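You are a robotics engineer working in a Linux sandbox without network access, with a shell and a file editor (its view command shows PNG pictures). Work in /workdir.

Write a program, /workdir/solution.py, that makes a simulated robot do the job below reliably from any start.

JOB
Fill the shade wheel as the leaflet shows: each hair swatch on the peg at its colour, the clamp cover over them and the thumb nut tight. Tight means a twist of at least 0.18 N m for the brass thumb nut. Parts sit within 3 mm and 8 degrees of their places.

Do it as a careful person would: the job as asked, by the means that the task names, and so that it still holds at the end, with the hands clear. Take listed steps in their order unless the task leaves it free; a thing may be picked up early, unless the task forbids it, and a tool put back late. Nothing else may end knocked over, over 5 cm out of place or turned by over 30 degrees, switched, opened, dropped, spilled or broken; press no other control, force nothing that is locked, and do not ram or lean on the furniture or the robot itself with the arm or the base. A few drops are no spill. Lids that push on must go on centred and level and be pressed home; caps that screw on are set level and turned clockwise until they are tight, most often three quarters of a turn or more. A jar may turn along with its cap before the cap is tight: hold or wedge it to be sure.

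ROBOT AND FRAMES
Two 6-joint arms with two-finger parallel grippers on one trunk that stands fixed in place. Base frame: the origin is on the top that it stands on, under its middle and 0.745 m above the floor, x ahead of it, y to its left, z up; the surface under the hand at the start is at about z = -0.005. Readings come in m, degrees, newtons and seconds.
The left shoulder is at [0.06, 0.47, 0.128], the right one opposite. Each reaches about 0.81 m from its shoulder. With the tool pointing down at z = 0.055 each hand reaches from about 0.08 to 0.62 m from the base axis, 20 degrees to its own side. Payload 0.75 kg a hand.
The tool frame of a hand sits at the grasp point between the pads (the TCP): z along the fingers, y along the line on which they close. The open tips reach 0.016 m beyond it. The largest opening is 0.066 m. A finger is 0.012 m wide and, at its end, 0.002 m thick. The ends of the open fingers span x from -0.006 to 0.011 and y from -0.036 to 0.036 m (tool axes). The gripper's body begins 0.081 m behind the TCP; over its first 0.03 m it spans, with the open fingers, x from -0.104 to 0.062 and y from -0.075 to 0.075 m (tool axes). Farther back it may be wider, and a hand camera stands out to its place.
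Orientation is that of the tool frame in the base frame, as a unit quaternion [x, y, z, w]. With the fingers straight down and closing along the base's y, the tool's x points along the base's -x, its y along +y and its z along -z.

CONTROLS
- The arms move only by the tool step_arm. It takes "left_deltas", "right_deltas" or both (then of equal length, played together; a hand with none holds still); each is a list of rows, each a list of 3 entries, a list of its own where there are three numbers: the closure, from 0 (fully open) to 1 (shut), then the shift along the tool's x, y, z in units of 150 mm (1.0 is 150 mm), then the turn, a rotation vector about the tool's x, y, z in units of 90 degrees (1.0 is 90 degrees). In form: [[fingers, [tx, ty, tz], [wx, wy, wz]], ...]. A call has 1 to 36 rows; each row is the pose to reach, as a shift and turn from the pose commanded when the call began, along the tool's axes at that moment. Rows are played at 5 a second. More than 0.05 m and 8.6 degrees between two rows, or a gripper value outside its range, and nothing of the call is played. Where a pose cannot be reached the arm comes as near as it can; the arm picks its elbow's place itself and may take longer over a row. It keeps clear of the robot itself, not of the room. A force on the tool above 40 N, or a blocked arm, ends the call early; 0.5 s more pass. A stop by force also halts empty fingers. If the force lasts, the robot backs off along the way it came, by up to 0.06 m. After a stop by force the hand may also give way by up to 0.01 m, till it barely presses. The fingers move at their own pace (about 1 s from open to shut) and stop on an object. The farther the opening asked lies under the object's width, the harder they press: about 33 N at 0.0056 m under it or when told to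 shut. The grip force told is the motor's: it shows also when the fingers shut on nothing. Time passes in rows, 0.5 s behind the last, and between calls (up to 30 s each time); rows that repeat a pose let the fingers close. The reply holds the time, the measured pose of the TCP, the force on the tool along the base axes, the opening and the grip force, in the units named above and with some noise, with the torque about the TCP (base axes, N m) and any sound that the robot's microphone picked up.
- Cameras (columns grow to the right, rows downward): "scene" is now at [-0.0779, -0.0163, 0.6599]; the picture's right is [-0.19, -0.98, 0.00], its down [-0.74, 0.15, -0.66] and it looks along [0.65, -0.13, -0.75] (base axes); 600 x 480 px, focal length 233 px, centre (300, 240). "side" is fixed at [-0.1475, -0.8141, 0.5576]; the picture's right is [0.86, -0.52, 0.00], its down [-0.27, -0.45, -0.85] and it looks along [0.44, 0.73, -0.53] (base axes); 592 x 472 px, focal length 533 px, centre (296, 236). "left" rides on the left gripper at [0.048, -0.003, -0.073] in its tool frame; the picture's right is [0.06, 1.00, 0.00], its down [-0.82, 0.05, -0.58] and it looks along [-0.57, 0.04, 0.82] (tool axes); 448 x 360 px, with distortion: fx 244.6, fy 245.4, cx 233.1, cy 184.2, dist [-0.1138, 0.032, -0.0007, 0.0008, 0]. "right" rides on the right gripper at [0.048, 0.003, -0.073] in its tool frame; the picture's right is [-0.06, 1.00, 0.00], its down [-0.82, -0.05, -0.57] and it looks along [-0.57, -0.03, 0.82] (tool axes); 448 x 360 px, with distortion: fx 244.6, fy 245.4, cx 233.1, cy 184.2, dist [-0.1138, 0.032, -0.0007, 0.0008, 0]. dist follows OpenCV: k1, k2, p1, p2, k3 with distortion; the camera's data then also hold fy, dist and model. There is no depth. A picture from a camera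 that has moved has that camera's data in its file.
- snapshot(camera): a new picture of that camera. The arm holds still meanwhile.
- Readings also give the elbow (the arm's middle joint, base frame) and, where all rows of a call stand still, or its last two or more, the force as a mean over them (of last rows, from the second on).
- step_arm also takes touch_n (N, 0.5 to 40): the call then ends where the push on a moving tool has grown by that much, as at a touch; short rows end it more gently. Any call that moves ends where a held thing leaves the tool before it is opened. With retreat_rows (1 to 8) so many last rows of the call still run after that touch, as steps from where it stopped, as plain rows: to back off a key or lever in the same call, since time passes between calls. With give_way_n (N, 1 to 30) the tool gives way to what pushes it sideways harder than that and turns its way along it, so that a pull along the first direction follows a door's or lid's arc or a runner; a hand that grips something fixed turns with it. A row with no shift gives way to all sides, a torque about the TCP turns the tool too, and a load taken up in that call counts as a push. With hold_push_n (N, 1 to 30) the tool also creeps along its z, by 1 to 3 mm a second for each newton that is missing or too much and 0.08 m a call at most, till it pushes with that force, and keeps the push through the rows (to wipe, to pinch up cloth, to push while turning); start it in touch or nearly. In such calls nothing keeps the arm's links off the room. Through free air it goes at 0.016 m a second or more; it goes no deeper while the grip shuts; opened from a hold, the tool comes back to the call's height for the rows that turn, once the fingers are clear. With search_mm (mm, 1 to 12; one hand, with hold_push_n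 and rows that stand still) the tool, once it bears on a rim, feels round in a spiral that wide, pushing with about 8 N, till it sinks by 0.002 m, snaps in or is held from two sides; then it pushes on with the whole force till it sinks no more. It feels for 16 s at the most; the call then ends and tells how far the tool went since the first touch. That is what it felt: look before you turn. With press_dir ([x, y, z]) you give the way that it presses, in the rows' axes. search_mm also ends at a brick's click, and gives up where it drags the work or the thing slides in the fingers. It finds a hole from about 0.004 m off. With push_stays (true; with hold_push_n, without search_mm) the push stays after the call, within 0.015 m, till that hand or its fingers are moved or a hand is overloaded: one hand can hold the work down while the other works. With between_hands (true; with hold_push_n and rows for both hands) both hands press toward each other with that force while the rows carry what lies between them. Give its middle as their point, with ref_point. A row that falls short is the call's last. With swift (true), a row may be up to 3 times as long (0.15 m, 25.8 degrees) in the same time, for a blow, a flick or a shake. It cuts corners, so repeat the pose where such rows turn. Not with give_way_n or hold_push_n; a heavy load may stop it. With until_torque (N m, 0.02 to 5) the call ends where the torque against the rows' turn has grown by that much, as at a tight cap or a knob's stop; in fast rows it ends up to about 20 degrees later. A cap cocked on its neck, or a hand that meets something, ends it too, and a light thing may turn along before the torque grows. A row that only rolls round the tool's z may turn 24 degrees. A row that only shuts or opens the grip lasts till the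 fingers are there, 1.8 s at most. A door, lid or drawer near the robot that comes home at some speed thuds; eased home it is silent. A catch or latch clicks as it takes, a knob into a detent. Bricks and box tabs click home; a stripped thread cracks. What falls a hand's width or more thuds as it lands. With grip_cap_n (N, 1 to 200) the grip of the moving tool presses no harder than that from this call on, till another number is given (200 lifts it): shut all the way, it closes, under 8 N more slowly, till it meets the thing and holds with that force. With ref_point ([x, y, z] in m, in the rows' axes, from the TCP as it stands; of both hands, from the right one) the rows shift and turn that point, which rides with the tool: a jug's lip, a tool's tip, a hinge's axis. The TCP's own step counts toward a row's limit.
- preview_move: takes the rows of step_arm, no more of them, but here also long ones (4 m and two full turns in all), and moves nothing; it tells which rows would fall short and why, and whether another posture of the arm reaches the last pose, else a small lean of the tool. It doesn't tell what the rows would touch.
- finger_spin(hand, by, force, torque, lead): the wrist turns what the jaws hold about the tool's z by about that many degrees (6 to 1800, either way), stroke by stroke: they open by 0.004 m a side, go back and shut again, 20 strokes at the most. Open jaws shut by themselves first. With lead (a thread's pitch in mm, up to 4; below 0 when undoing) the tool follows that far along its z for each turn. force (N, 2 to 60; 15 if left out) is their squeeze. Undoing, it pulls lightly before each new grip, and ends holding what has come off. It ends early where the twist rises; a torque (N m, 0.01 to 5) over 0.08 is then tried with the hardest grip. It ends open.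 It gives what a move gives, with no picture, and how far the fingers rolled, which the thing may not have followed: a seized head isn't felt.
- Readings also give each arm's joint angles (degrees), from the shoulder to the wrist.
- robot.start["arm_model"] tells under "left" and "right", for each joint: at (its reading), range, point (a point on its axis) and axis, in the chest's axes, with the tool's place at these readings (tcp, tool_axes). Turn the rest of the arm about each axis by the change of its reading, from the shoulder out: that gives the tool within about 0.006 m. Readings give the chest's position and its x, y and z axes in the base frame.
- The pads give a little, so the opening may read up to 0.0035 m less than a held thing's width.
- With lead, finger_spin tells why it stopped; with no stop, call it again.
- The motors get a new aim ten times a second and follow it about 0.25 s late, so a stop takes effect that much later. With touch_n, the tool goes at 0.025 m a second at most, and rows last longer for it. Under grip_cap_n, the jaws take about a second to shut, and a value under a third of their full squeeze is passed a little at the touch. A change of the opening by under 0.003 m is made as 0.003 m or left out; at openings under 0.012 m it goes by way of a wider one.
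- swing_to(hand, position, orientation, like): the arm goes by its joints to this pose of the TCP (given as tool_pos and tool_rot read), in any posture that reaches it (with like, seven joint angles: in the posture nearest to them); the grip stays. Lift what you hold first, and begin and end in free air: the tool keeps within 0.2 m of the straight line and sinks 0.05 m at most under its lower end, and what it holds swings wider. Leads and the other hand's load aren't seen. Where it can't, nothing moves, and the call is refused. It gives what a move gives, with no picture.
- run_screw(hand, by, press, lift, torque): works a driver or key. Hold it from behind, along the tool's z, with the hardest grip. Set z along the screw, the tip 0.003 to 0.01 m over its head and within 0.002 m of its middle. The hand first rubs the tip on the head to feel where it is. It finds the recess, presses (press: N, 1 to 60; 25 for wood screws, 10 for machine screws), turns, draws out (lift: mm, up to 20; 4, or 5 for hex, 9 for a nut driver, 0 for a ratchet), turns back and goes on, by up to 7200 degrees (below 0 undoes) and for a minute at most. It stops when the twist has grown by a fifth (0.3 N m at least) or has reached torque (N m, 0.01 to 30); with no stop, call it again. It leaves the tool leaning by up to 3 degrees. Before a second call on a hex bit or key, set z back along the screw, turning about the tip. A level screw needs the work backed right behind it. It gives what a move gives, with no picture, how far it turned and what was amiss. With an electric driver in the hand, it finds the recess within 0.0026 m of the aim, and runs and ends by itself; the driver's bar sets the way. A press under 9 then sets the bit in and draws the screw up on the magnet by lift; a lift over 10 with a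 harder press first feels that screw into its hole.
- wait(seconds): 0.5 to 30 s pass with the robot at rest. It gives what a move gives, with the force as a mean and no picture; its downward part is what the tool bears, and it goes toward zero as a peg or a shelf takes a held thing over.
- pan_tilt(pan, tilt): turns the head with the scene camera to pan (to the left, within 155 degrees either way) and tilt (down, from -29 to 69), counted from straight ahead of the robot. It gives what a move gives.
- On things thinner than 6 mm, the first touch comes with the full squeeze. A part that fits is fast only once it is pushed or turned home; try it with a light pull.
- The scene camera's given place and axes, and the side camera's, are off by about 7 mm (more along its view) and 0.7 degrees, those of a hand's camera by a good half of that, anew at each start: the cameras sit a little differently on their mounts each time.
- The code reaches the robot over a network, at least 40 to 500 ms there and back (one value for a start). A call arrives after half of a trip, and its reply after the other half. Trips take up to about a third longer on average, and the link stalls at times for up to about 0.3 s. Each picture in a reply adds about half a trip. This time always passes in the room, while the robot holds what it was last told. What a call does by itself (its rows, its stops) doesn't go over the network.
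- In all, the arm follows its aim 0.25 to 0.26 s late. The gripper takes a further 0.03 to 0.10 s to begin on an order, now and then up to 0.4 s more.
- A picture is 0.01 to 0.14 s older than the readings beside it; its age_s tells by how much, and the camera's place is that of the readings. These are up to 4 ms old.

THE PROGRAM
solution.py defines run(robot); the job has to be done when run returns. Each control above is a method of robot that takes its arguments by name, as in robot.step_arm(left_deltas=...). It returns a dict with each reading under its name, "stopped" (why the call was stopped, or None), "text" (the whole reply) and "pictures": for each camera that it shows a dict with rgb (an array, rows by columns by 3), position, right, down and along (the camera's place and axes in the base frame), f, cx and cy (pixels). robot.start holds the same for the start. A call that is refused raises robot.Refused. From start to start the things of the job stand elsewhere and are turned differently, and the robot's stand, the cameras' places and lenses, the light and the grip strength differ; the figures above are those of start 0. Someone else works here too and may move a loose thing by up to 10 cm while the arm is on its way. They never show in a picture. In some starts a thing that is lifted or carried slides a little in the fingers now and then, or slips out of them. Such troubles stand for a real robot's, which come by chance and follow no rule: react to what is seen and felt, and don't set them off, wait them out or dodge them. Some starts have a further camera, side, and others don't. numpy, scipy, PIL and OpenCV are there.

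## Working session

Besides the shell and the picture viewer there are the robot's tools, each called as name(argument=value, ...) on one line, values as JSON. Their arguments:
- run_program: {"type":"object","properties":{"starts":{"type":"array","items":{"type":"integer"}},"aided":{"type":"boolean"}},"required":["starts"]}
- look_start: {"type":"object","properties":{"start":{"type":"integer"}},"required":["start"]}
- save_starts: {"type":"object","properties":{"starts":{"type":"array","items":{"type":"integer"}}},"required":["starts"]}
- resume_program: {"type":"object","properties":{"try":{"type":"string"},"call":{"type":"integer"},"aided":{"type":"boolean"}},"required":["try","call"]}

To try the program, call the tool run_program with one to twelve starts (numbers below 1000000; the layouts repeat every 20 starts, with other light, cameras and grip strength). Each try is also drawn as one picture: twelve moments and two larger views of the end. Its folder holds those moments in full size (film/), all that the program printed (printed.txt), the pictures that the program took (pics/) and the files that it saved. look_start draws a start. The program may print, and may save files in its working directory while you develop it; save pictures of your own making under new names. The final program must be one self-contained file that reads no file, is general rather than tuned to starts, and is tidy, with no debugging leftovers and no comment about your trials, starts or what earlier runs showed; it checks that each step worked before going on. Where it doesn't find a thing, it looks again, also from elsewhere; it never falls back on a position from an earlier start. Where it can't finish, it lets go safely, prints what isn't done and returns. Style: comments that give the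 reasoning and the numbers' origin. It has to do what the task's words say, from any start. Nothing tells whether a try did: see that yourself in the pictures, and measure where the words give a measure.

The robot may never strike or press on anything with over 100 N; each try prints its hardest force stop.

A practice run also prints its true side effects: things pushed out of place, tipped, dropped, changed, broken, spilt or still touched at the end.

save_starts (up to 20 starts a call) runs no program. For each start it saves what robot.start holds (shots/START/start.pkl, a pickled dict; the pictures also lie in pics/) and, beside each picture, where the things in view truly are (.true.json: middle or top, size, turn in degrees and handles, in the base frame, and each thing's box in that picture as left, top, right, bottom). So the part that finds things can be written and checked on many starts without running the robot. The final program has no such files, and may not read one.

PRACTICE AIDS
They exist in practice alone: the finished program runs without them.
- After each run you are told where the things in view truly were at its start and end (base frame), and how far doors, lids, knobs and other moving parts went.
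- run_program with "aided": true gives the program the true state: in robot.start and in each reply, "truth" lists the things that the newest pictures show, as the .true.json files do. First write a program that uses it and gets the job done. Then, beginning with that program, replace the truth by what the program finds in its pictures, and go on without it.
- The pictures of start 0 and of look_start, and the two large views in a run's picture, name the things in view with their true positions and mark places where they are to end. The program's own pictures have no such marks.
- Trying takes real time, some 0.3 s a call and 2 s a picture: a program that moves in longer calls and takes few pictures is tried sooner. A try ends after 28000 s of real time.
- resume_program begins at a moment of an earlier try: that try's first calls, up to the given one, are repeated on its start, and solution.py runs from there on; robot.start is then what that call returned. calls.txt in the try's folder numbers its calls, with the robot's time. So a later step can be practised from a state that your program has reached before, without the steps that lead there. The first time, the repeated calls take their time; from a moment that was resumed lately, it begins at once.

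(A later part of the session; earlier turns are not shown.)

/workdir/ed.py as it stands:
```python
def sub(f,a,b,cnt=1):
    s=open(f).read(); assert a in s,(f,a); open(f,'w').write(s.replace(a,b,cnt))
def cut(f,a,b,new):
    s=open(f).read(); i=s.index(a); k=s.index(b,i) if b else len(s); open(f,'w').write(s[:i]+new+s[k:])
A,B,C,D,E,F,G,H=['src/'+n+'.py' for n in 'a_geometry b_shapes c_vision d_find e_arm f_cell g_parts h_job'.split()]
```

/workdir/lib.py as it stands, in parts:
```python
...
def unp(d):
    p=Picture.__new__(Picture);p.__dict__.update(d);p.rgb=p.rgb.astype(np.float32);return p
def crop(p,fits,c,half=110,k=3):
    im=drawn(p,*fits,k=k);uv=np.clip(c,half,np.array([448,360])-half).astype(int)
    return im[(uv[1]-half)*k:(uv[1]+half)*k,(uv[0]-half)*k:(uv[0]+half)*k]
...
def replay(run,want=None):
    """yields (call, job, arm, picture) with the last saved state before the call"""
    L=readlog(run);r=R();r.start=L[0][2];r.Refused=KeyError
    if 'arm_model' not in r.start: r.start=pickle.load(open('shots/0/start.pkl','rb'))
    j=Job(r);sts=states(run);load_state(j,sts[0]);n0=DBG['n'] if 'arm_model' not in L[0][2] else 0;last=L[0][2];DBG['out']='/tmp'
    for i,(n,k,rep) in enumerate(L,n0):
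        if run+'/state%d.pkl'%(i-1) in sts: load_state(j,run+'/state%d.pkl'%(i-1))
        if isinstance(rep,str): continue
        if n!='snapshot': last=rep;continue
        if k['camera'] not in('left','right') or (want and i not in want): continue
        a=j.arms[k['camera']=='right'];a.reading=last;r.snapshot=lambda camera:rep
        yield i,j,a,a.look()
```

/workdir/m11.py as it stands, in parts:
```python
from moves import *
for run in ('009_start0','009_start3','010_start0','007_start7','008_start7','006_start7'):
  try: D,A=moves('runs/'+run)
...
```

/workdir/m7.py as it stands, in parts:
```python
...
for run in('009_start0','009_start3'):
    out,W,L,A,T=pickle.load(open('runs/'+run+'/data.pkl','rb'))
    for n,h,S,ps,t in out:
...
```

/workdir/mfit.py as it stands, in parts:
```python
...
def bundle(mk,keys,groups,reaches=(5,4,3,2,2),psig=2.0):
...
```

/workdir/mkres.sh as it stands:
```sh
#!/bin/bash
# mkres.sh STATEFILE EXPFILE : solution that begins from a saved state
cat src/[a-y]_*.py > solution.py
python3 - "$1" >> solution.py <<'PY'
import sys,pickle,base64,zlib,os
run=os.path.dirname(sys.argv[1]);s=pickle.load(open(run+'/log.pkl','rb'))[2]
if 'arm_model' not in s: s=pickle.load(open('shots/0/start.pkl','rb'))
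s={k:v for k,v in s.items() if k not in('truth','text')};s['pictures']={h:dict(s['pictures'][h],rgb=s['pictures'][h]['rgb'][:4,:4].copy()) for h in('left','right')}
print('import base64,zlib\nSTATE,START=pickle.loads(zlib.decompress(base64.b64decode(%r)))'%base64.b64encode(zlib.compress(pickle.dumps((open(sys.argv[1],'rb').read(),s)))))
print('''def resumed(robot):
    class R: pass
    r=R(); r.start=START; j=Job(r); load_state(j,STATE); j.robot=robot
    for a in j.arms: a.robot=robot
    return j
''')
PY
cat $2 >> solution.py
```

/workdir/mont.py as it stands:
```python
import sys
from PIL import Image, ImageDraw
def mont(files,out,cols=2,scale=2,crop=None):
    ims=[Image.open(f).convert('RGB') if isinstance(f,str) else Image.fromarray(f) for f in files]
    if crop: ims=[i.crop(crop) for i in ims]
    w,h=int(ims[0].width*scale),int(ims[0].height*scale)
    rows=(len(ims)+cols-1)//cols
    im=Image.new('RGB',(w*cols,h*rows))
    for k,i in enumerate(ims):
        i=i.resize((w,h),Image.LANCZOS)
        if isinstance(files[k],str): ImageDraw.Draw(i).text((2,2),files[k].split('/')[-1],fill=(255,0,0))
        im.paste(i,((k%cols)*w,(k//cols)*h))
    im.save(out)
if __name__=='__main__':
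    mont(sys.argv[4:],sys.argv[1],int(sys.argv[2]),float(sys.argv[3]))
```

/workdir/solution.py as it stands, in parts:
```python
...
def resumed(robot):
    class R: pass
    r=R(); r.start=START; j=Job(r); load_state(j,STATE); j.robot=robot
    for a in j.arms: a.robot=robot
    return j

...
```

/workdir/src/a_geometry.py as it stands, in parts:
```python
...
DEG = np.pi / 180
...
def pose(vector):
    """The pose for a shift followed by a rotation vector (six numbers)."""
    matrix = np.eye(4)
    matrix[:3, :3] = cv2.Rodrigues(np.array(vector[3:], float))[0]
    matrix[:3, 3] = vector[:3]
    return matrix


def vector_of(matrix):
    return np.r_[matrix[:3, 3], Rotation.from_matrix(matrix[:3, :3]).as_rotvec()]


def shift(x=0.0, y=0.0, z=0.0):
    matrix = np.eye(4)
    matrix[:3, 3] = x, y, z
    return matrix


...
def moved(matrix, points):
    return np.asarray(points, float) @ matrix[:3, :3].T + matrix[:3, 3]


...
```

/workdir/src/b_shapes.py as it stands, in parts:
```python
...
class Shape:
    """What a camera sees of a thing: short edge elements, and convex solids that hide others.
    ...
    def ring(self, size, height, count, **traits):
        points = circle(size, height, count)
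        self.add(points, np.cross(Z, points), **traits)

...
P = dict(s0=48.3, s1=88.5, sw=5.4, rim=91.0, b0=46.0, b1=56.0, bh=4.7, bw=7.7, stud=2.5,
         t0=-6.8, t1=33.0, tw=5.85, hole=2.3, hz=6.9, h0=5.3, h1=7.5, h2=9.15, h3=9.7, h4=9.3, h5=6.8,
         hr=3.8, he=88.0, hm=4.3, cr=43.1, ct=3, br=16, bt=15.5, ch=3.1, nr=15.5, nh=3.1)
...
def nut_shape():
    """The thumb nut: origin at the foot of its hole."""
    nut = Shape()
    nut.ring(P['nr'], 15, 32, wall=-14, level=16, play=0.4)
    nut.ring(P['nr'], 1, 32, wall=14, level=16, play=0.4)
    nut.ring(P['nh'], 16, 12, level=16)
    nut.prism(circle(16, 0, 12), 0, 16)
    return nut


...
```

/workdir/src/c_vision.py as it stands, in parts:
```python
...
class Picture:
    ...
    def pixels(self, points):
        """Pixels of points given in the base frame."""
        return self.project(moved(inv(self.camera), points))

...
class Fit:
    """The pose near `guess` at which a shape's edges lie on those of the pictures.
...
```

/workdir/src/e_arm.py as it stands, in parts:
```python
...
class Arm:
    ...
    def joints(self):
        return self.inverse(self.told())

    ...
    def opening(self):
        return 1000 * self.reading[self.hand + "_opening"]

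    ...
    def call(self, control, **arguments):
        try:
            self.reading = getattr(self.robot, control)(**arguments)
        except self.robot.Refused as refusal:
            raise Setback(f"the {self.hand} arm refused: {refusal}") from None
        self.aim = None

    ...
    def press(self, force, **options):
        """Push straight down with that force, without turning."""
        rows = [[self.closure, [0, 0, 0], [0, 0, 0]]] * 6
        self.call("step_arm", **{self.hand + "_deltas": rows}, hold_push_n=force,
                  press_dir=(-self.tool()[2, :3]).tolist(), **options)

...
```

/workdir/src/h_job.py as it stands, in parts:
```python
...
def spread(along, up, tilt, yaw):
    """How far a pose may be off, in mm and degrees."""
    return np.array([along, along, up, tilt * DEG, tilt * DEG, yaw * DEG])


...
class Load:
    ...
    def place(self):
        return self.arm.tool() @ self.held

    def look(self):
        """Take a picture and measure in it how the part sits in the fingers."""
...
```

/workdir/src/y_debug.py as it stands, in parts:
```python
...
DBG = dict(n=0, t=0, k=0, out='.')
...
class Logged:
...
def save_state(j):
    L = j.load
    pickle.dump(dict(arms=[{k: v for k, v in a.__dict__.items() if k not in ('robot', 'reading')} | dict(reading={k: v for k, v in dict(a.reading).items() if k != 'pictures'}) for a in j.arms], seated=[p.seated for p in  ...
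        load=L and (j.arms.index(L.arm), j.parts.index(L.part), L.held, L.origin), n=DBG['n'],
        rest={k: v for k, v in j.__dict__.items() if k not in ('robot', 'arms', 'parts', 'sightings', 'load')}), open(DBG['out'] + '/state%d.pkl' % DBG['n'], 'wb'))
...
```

resume_program(try="014_start0", call=298, aided=true)

```text
start 0: the program ran to its end; ended at 493 s after 122 calls; force stops 0; side effects: sw nut is still touched; picture: runs/015_start0/film.png
truly, at the start (base frame, m): shade wheel stand middle [0.273, -0.068, 0.034], turned 86.0 degrees; red hair swatch middle [0.265, -0.307, 0.012], turned -7.0 degrees; orange hair swatch middle [0.247, -0.456, 0.012], turned -7.0 degrees; yellow hair swatch middle [0.29, 0.218, 0.012], turned -4.0 degrees; green hair swatch middle [0.242, -0.506, 0.012], turned -7.0 degrees; teal hair swatch middle [0.3, 0.368, 0.012], turned -4.0 degrees; blue hair swatch middle [0.284, 0.119, 0.012], turned -4.0 degrees; purple hair swatch middle [0.259, -0.357, 0.012], turned -7.0 degrees; pink hair swatch middle [0.293, 0.268, 0.012], turned -4.0 degrees; white hair swatch middle [0.27, -0.258, 0.012], turned -7.0 degrees; grey hair swatch middle [0.253, -0.407, 0.012], turned -7.0 degrees; brown hair swatch middle [0.296, 0.318, 0.012], turned -4.0 degrees; black hair swatch middle [0.287, 0.168, 0.012], turned -4.0 degrees; clamp cover middle [0.407, 0.176, 0.009], turned -94.0 degrees; brass thumb nut middle [0.381, -0.336, 0.009], turned -97.0 degrees; cream parts board middle [0.345, 0.24, 0.001], turned -94.0 degrees
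truly, at the end (base frame, m): shade wheel stand middle [0.273, -0.068, 0.034], turned 86.0 degrees; red hair swatch middle [0.196, -0.062, 0.043], turned 176.0 degrees; orange hair swatch middle [0.208, -0.025, 0.043], turned 146.0 degrees; yellow hair swatch middle [0.238, 0.001, 0.043], turned 117.0 degrees; green hair swatch middle [0.278, 0.009, 0.043], turned 86.0 degrees; teal hair swatch middle [0.316, -0.004, 0.043], turned 57.0 degrees; blue hair swatch middle [0.342, -0.034, 0.043], turned 26.0 degrees; purple hair swatch middle [0.35, -0.073, 0.043], turned -4.0 degrees; pink hair swatch middle [0.336, -0.111, 0.043], turned -35.0 degrees; white hair swatch middle [0.307, -0.137, 0.043], turned -63.0 degrees; grey hair swatch middle [0.268, -0.145, 0.043], turned -93.0 degrees; brown hair swatch middle [0.23, -0.132, 0.043], turned -123.0 degrees; black hair swatch middle [0.203, -0.101, 0.043], turned -154.0 degrees; clamp cover middle [0.273, -0.068, 0.055], turned 160.0 degrees; brass thumb nut middle [0.272, -0.068, 0.079], turned -55.0 degrees; cream parts board middle [0.345, 0.24, 0.001], turned -94.0 degrees
140.71470022201538
```

```bash
cd /workdir; ls runs | tail -1; grep -E "SEATED|THREAD" runs/015*/notes.txt | head -4; sed -n '/plan clamp/,$p' runs/015*/notes.txt | cut -c1-150 | head -90
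```

```text
015_start0
[325 391s] THREAD [-0.14 -0.70  2.39 -0.21 -0.09 -0.25]
[329 395s] SEATED brown swatch [ 0.15 -0.16  2.39  0.22  4.56  0.54] 0.94 61
[359 432s] THREAD [-0.17 -0.77  2.38  0.26  0.56 -0.68]
[363 436s] SEATED black swatch [-0.16  0.17  0.45  0.81  0.85 -0.59] 0.97 63
[363 436s] plan clamp cover 0.00 0.00 0.00
[363 436s]   grasp left 3
[368 442s] relocate [-1.86  1.91 -2.26 -0.08 -0.41  0.00] 0.79 61 61 0
[370 443s] relocate [ 0.05 -0.17  0.12  0.05  0.02 -0.00] 0.78 58 57 0
[371 445s]    at 7.96 [-0.61 -0.98  0.93] [ 2.70 -1.50  6.60] [ 0.01 -1.29 -0.36  0.00 -0.11  0.11]
[373 446s] held [-0.20 -0.00  0.45 -0.05 -0.37  0.00] 0.79 45 45 30.00
[377 452s] held [-0.04  0.02 -0.16  0.15 -0.70 -0.00] 0.81 48 49 30.00
[377 452s] wheel [ 0.04  0.58 -0.21 -0.07 -0.07 -0.09] [0.93] 183
[379 453s] held [ 0.01 -0.03  0.03  0.10 -0.12  0.00] 0.83 50 50 30.00
[379 453s] wheel [-0.07  0.24 -0.34 -0.05 -0.13 -0.02] [0.89] 177
[380 454s]    at 75.28 [-0.54  1.57 -2.66] [-7.80 21.20 -1.40] [-0.05 -1.23 -1.06  0.15  0.27 -0.04]
[381 455s]    at 75.28 [-0.54  1.15  0.14] [ 10.00 -25.00   0.80] [-0.05 -1.42 -0.74  0.15  0.09 -0.06]
[382 456s]    at 75.28 [-0.22  0.32  1.97] [  9.80 -26.90   0.80] [-0.05 -1.55 -0.67  0.15  0.09 -0.29]
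[383 457s]    at 69.28 [-0.49  0.86 -1.68] [ 4.10 -6.70  4.70] [ 0.06 -1.55 -0.66 -0.06  0.16  0.07]
[384 458s]    at 69.28 [ 0.58 -0.75  2.33] [  9.30 -26.30  -0.20] [ 0.06 -1.63 -0.67  0.13  0.10 -0.22]
[385 458s] held [ 0.05  0.02 -0.01 -0.08  0.09 -0.00] 0.83 49 49 30.00
[385 458s] wheel [ 0.11 -0.23 -0.30 -0.00 -0.14  0.00] [0.94] 193
[385 458s] THREAD [ 0.79 -0.11 21.12 -0.27  0.11  0.22]
[386 460s]    at 46.32 [-0.08  0.38 -2.27] [ 1.00 -2.70  5.60] [ 0.06 -1.57 -0.60  0.03  0.03 -0.10]
[389 462s] wheel [ 0.19 -0.03 -0.35 -0.18 -0.18 -0.01] [0.97] 313
[389 462s] SEATED clamp cover [ 0.55  0.01  2.42 -0.10 -1.32  0.00] 0.61 45
[393 468s] sighting Nut [ 381.04 -339.68   -6.39    0.21    0.04    0.00] [('thumb ', 0.0), ('red sw', inf)] 0.09
[393 468s] plan thumb nut 0.00 0.00 0.00
[393 468s]   grasp right 0
[396 472s] relocate [-1.70  3.09  5.62 -0.19 -0.16  0.00] 0.78 40 41 0
[398 473s] relocate [ 1.69 -0.13 -1.66 -0.00  0.15  0.00] 0.74 40 38 0
[399 475s]    at 2.59 [ 1.49  0.86 -0.01] [3.50 3.30 7.10] [ 0.01 -1.01 -0.11 -0.01 -0.16  0.10]
[400 476s]    at 2.59 [1.41 0.75 0.98] [-11.90  -5.70  -0.40] [ 0.01 -0.98 -0.26 -0.01 -0.09  0.10]
[401 476s]    at 2.59 [0.51 0.35 0.67] [-12.90  -5.00   0.00] [ 0.01 -0.98 -0.34 -0.01 -0.01  0.10]
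[403 478s] held [-0.09 -0.07  0.17  0.12  0.86 -0.00] 0.77 33 31 30.80
[407 483s] held [ 0.01 -0.00 -0.05  0.11 -0.33 -0.00] 0.74 32 27 30.80
[407 483s] wheel [ 0.46 -0.09 -0.11  0.17  0.08  0.05] [0.93] 285
[409 485s] held [ 0.13  0.09 -0.20  0.33 -0.27  0.00] 0.69 29 29 30.80
[409 485s] wheel [ 0.09  0.13 -0.19  0.17  0.07 -0.02] [0.94] 291
[410 486s]    at 75.43 [0.41 0.35 0.51] [1.40 3.40 5.70] [-0.03 -1.34 -0.51  0.26  0.00 -0.15]
[411 487s]    at 69.43 [ 0.26 -0.23 -0.09] [1.20 4.80 5.60] [-0.03 -1.34 -0.49  0.26 -0.01 -0.15]
[412 487s] held [-4.71  0.17  5.48  0.01  1.37 -0.00] 0.93 27 39 30.80
[412 487s] wheel [-0.24  0.03  0.12  0.22  0.06 -0.10] [0.91] 275
[412 487s] THREAD [-5.10  0.50 12.73  0.55  0.95  0.48]
[414 488s] held [ 3.99 -0.07 -3.40  0.02 -5.34 -0.00] 0.88 31 37 30.80
[414 488s] wheel [ 0.10 -0.04 -0.04  0.20  0.08  0.12] [0.95] 293
[416 489s] held [ 0.09 -0.30 -0.06 -0.57 -0.15  0.00] 0.79 33 32 30.80
[416 489s] wheel [-0.08 -0.13 -0.16  0.08  0.06  0.06] [0.91] 278
[417 491s]    at 75.46 [-0.62 -0.56  0.76] [1.90 4.80 6.40] [-0.11 -1.29 -0.59  0.21  0.30  0.06]
[418 492s]    at 75.46 [0.26 0.31 0.84] [ 8.20 16.50 -3.10] [-0.11 -1.38 -0.52  0.21  0.11  0.06]
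[419 493s]    at 69.46 [-0.51  0.17  0.05] [2.40 3.50 6.80] [-0.11 -1.34 -0.60  0.21  0.21  0.06]
[420 493s] held [ 0.14  0.00 -0.46  0.01  0.26 -0.00] 0.83 35 31 30.80
[420 493s] wheel [ 0.12  0.20  0.10  0.05  0.17 -0.07] [0.92] 280
[420 493s] THREAD [ 0.79 -0.30  6.73 -0.66  0.05  0.02]
```

```bash
cd /workdir && python3 - <<'EOF'
from mont import mont
d='runs/015_start0/dbg/'
mont([d+n+'.jpg' for n in '0370_part 0379_held 0389_seated 0398_part 0409_held 0412_held'.split()],'v/a.png',3,0.62,(280,0,1120,800))
EOF
cat mfit.py
```

```text
from lib import *
import lib,inspect
src=inspect.getsource(visible_edges).replace('def visible_edges(picture, shape, view)','def ve(picture, shape, view, fast=False)').replace('    tops = np','    if fast: return pixels\n    tops = np').replace('return pixels[keep],','return keep, pixels[keep],')
exec(src)
def bundle(mk,keys,groups,reaches=(5,4,3,2,2),psig=2.0):
    # groups: [pictures, pose, prior pose, spread, (mount)]
    x0=np.array([P[k] for k in keys],float)
    for reach in reaches:
        sh=mk();shs=[]
        for k in keys:
            P[k]+=0.02;shs.append(mk());P[k]-=0.02
        n=len(keys);G=[]
        for g in groups:
            A=[];b=[];w=[]
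            for p in g[0]:
                v=inv(g[4] if len(g)>4 else p.camera)@g[1];keep,px,nr,sl,ink,play=ve(p,sh,v)
                if not keep.any(): continue
                pr=edge_profiles(p,px,nr,ink,reach);st=np.arange(-2*reach,2*reach+1)/2
                c=np.argmax((pr*(1-0.3*(st/reach)**2))[:,1:-1],1)+1;i=np.arange(len(c));a,m,z=pr[i,c-1],pr[i,c],pr[i,c+1]
                b.append(st[c]+np.clip(0.5*(a-z)/np.minimum(a-2*m+z,-1e-9),-1,1)/2);w.append(m>0.4)
                A.append(np.c_[np.stack([((ve(p,s,v,True)[keep]-px)*nr).sum(1)/0.02 for s in shs],1),sl])
            G.append((np.vstack(A),np.concatenate(b),np.concatenate(w)))
        x=np.zeros(n+6*len(G))
        for it in range(6):
            H=np.zeros((len(x),)*2);r=np.zeros(len(x));H[:n,:n]=np.eye(n)/psig**2;r[:n]=(x0-[P[k] for k in keys])/psig**2;res=[]
            for j,((A,b,w),g) in enumerate(zip(G,groups)):
                ix=np.r_[:n,n+6*j:n+6*j+6];e=b-A@x[ix];ww=w/0.16/(1+(e/(0.3*reach))**2);res.append(e[w])
                H[np.ix_(ix,ix)]+=(A.T*ww)@A;r[ix]+=(A.T*ww)@b;s=np.array(g[3])**-2.
                H[ix[n:],ix[n:]]+=s;r[ix[n:]]-=s*vector_of(inv(g[2])@g[1])
            x=np.linalg.solve(H,r)
        for k,d in zip(keys,x):P[k]+=d
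        for j,g in enumerate(groups):g[1]=g[1]@pose(x[n+6*j:n+6*j+6])
    sd=np.sqrt(np.diag(inv(H)))
    print('res',np.median(abs(np.concatenate(res))),', '.join('%s=%.2f(%.2f)'%(k,P[k],s) for k,s in zip(keys,sd)))
```

View /workdir/v/a.png

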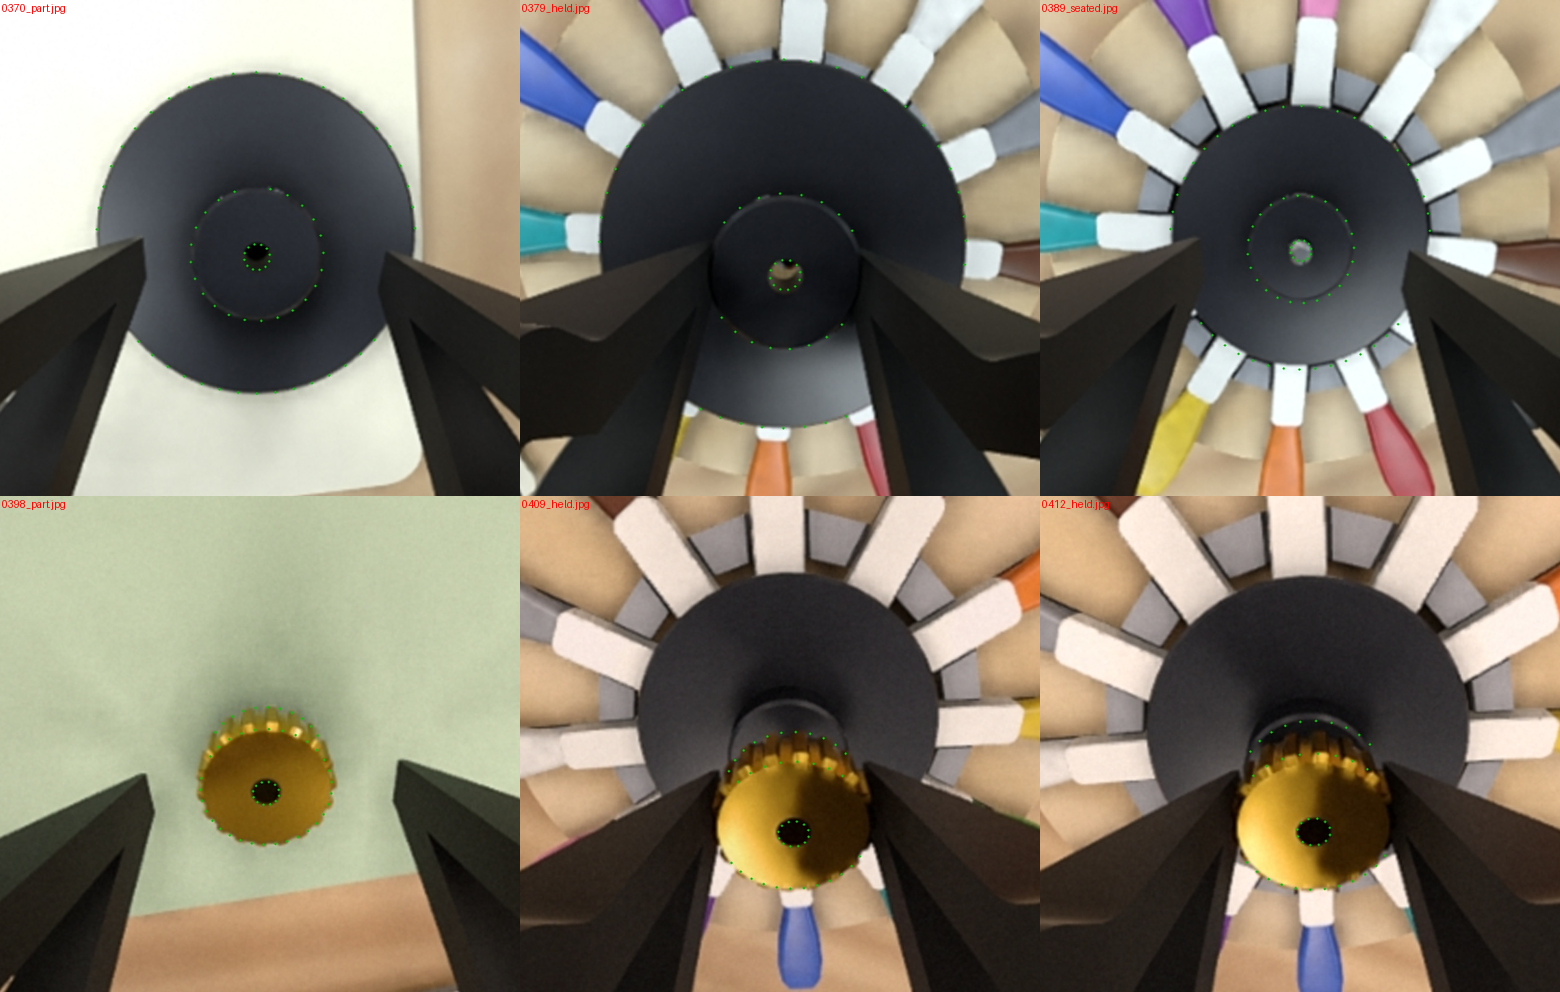

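```bash
cd /workdir && cat > m15.py <<'EOF'
from mfit import *
P.update(n1=14.5,n2=15.6,nz=14,nf=2,nhz=16)
def nut2():
    n=Shape();n.ring(P['n1'],16,36,wall=-1,level=16);n.ring(P['nh'],P['nhz'],16,level=16);n.ring(P['n2'],P['nf'],36,wall=12,level=16);return n
gn=[];gc=[];ims=[]
for run in('009_start0','009_start3'):
    out,W,L,A,T=pickle.load(open('runs/'+run+'/data.pkl','rb'))
    for n,h,S,ps,t in out:
        if 'nut' in n or 'cover' in n:
            ps=[unp(p) for p in ps];K=Nut if 'nut' in n else Cover;f=Fit(K.shape,ps,S,spread(2,2,.3,1));print(n,len(ps),f.pose[:3,3]-S[:3,3],f.support)
            (gn if K is Nut else gc).append([ps,f.pose,f.pose,spread(3,3,.3,1)])
ps={i:p for i,j,a,p in replay('runs/015_start0',(368,370,396,398,403,409))}
for K,w,S,g in((Nut,(396,398),shift(381,-336,1),gn),(Cover,(368,370),shift(407,176,1),gc)):
    q=[ps[i] for i in w];f=Fit(K.shape,q,S,spread(2,2,.3,1));print(f.pose[:3,3],f.support);g.append([q,f.pose,f.pose,spread(3,3,.3,1)])
bundle(nut2,['n1','n2','nh','nf','nhz'],gn);bundle(cover_shape,['cr','br','bt','ch'],gc)
for g in gn+gc: print(g[1][:3,3]-g[2][:3,3])
for g in gn:
  for p in g[0][:2]:
    f=Fit(nut2(),[p],g[1],np.ones(6)*1e-4);ims.append(crop(p,[f],p.pixels(moved(g[1],[0,0,10])),50,5))
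mont(ims,'v/a.png',3,1)
EOF
python3 m15.py
```

```text
brass thumb nut 3 [-1.14 -0.07 -0.64] 0.8813559322033898
clamp cover 3 [ 1.49 -0.27 -0.45] 0.771551724137931
brass thumb nut 3 [ 0.19  1.65 -1.69] 0.85
clamp cover 2 [-2.48  3.03 -1.53] 0.7453416149068323Traceback (most recent call last):
  File "/workdir/m15.py", line 12, in <module>
    ps={i:p for i,j,a,p in replay('runs/015_start0',(368,370,396,398,403,409))}
                           ~~~~~~^^^^^^^^^^^^^^^^^^^^^^^^^^^^^^^^^^^^^^^^^^^^^
  File "/workdir/lib.py", line 21, in replay
    j=Job(r);sts=states(run);load_state(j,sts[0]);n0=DBG['n'] if 'arm_model' not in L[0][2] else 0;last=L[0][2];DBG['out']='/tmp'
  File "/workdir/src/h_job.py", line 52, in __init__
    super().__init__(robot)
    ~~~~~~~~~~~~~~~~^^^^^^^
  File "/workdir/src/f_cell.py", line 15, in __init__
    self.arms = [Arm(robot, hand) for hand in ("left", "right")]
                 ~~~^^^^^^^^^^^^^
  File "/workdir/src/e_arm.py", line 31, in __init__
    self.told_mounts = [inv(self.told()) @ Picture(robot.start["pictures"][hand]).camera]
                                                   ~~~~~~~~~~~~~~~~~~~~~~~^^^^^^
KeyError: 'left'
```

View /workdir/v/a.png

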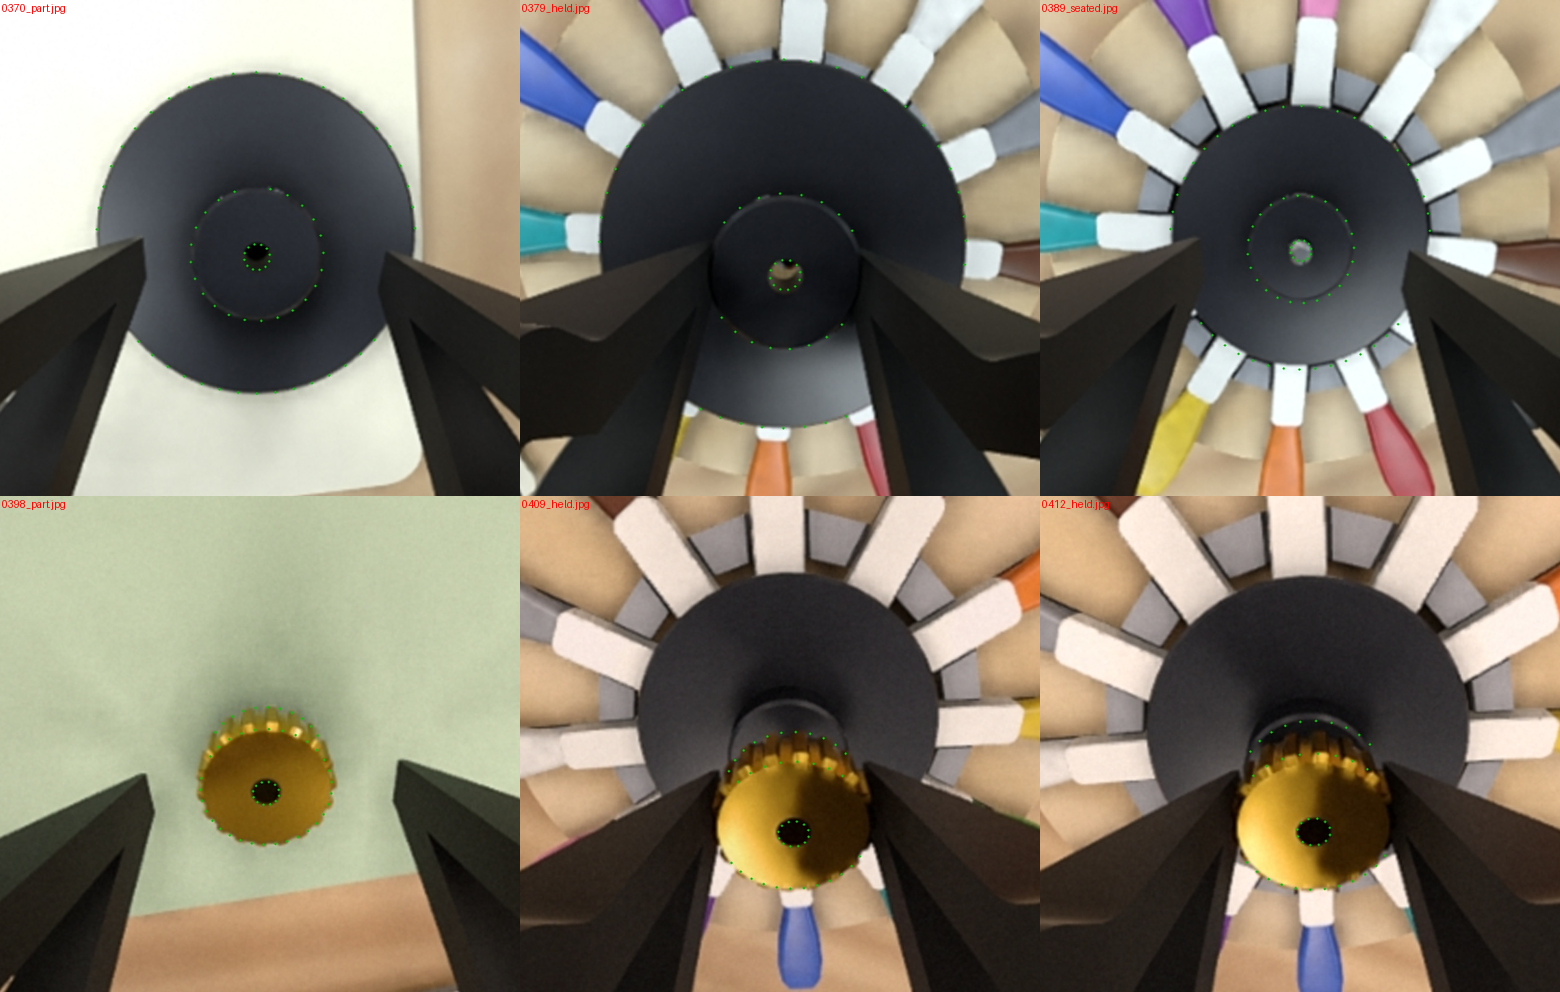

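```bash
cd /workdir && python3 - <<'EOF'
from ed import *
sub('lib.py',"    if 'arm_model' not in r.start: r.start=","    res=r.start['time_s']>1\n    if res: r.start=")
sub('lib.py',"n0=DBG['n'] if 'arm_model' not in L[0][2] else 0","n0=int(open(run+'/calls.txt').read().split('\\n')[-2].split()[0])-len(L)+1 if res else 0")
sub('mkres.sh',"if 'arm_model' not in s:","if s['time_s']>1:")
EOF
tail -2 runs/015_start0/calls.txt; python3 m15.py
```

```text
419 492.7 s step_arm
420 492.9 s snapshot
brass thumb nut 3 [-1.14 -0.07 -0.64] 0.8813559322033898
clamp cover 3 [ 1.49 -0.27 -0.45] 0.771551724137931
brass thumb nut 3 [ 0.19  1.65 -1.69] 0.85
clamp cover 2 [-2.48  3.03 -1.53] 0.7453416149068323
[ 378.97 -335.96    1.98] 0.7884615384615384
[408.48 176.30   0.60] 0.7682119205298014
res 0.455463369588089 n1=14.86(0.02), n2=15.44(0.22), nh=3.15(0.02), nf=3.53(0.79), nhz=15.29(0.12)
res 0.2653677819496987 cr=43.16(0.06), br=16.02(0.05), bt=14.26(0.33), ch=3.11(0.03)
[-0.05  0.08  1.14]
[0.08 0.04 1.21]
[ 0.65 -0.14 -0.71]
[-0.03  0.01 -0.17]
[ 0.03  0.02 -0.16]
[-0.00 -0.06 -0.13]
```

View /workdir/v/a.png

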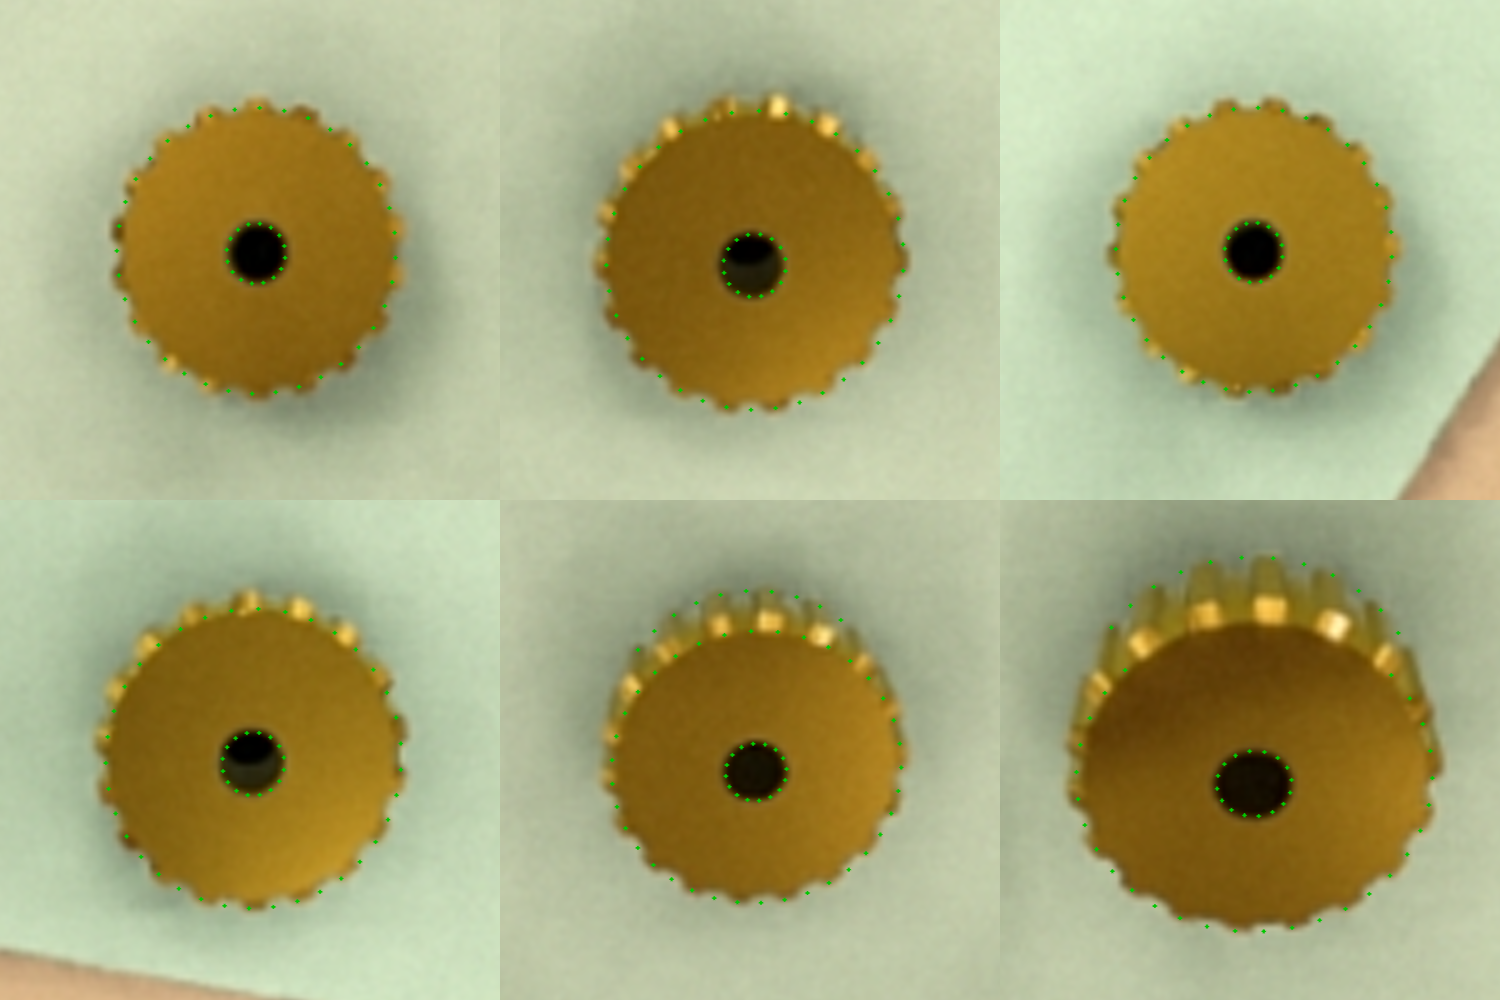

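```bash
cd /workdir && python3 - <<'EOF'
from ed import *
cut(B,"    nut.ring(P['nr'], 15","    nut.prism","""    nut.ring(14.9, 16, 32, level=16, play=0.6)      # its knurls stand out by 1 mm
    nut.ring(3.15, 16, 16, level=16)
""")
sub(B,"bt=15.5","bt=15")
EOF
cat > exp4.py <<'EOF'
def run(robot):
    robot = Logged(robot); t0=time.time(); DBG['draw']=1
    j = resumed(robot); a=j.load.arm
    def tell(w):
        r=a.reading; print(w,vector_of(inv(j.wheel)@j.load.place())/U,r[a.hand+'_contact_force'],r[a.hand+'_ft_torque'],a.opening(),r['stopped'],r['time_s'],[l for l in r['text'].split('\n') if not l.startswith(('left_','right_','chest','head','time'))], [k for k in r if not k.startswith(('left','right','chest','head'))], a.joints()[5]/DEG)
    tell('0'); a.press(5); tell('press')
    for i in range(3):
        a.call('finger_spin',hand=a.hand,by=720,force=20,torque=0.3,lead=1.0); tell('spin')
        a.look(); print(robot.truth['brass thumb nut'])
        if a.reading['stopped']: break
    save_state(j)
    print(time.time()-t0)
EOF
./mkres.sh runs/015_start0/state420.pkl exp4.py
```

```text
(no output)
```

resume_program(try="015_start0", call=420, aided=true)

```text
start 0: the program ran to its end; ended at 599 s after 5 calls; force stops 0; side effects: sw nut is still touched; picture: runs/016_start0/film.png
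truly, at the start (base frame, m): shade wheel stand middle [0.273, -0.068, 0.034], turned 86.0 degrees; red hair swatch middle [0.265, -0.307, 0.012], turned -7.0 degrees; orange hair swatch middle [0.247, -0.456, 0.012], turned -7.0 degrees; yellow hair swatch middle [0.29, 0.218, 0.012], turned -4.0 degrees; green hair swatch middle [0.242, -0.506, 0.012], turned -7.0 degrees; teal hair swatch middle [0.3, 0.368, 0.012], turned -4.0 degrees; blue hair swatch middle [0.284, 0.119, 0.012], turned -4.0 degrees; purple hair swatch middle [0.259, -0.357, 0.012], turned -7.0 degrees; pink hair swatch middle [0.293, 0.268, 0.012], turned -4.0 degrees; white hair swatch middle [0.27, -0.258, 0.012], turned -7.0 degrees; grey hair swatch middle [0.253, -0.407, 0.012], turned -7.0 degrees; brown hair swatch middle [0.296, 0.318, 0.012], turned -4.0 degrees; black hair swatch middle [0.287, 0.168, 0.012], turned -4.0 degrees; clamp cover middle [0.407, 0.176, 0.009], turned -94.0 degrees; brass thumb nut middle [0.381, -0.336, 0.009], turned -97.0 degrees; cream parts board middle [0.345, 0.24, 0.001], turned -94.0 degrees
truly, at the end (base frame, m): shade wheel stand middle [0.273, -0.068, 0.034], turned 86.0 degrees; red hair swatch middle [0.196, -0.062, 0.043], turned 176.0 degrees; orange hair swatch middle [0.208, -0.025, 0.043], turned 146.0 degrees; yellow hair swatch middle [0.238, 0.001, 0.043], turned 117.0 degrees; green hair swatch middle [0.277, 0.009, 0.043], turned 86.0 degrees; teal hair swatch middle [0.315, -0.004, 0.043], turned 57.0 degrees; blue hair swatch middle [0.342, -0.034, 0.043], turned 26.0 degrees; purple hair swatch middle [0.349, -0.073, 0.043], turned -4.0 degrees; pink hair swatch middle [0.336, -0.111, 0.043], turned -35.0 degrees; white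 hair swatch middle [0.307, -0.137, 0.043], turned -63.0 degrees; grey hair swatch middle [0.268, -0.145, 0.043], turned -93.0 degrees; brown hair swatch middle [0.23, -0.132, 0.043], turned -123.0 degrees; black hair swatch middle [0.203, -0.102, 0.043], turned -154.0 degrees; clamp cover middle [0.273, -0.068, 0.055], turned 160.0 degrees; brass thumb nut middle [0.273, -0.068, 0.075], turned 162.0 degrees; cream parts board middle [0.345, 0.24, 0.001], turned -94.0 degrees
0 [  -0.74   -0.17   30.83   -0.38    1.02 -149.98] [2.4, 3.5, 6.8] [-0.3, 0.12, -0.01] 30.8 None 492.7 ["right joints allow a turn about the tool's z of: [140.0, -210.0]"] ['stopped', 'text', 'time_s', 'truth'] 34.69369033829496
press [  -0.90   -0.42   28.05   -0.22    0.87 -150.00] [3.7, 8.3, 11.2] [-0.14, 0.12, -0.05] 30.4 None 494.9 ["right joints allow a turn about the tool's z of: [140.0, -210.0]"] ['stopped', 'text', 'time_s', 'truth', 'pictures'] 34.573299762242705
spin [ 0.53  0.02 25.77  2.20 -7.03 92.12] [-7.1, -13.2, -3.5] [0.36, -0.13, 0.02] 47.4 None 560.4 ['fingers rolled: 406.0', 'strokes: 9'] ['stopped', 'text', 'time_s', 'fingers rolled', 'strokes', 'truth', 'pictures'] 152.45896827377257
{'name': 'brass thumb nut', 'centre': [0.273, -0.068, 0.076], 'size': [0.032, 0.032, 0.016], 'yaw': -93.0, 'tilt': 0, 'foot_top_z': [0.068, 0.084]}
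spin [ 0.74  0.84 25.99  2.35 -7.39 93.01] [-1.8, -5.1, 1.2] [0.34, -0.22, 0.08] 30.599999999999998 the arm has no room for the strokes 598.9 ['fingers rolled: 105.0', 'strokes: 4', 'stopped: the arm has no room for the strokes'] ['stopped', 'text', 'time_s', 'fingers rolled', 'strokes', 'truth', 'pictures'] 151.5694641381317
{'name': 'brass thumb nut', 'centre': [0.273, -0.068, 0.075], 'size': [0.032, 0.032, 0.016], 'yaw': 162.0, 'tilt': 0, 'foot_top_z': [0.067, 0.083]}
299.21703028678894
```

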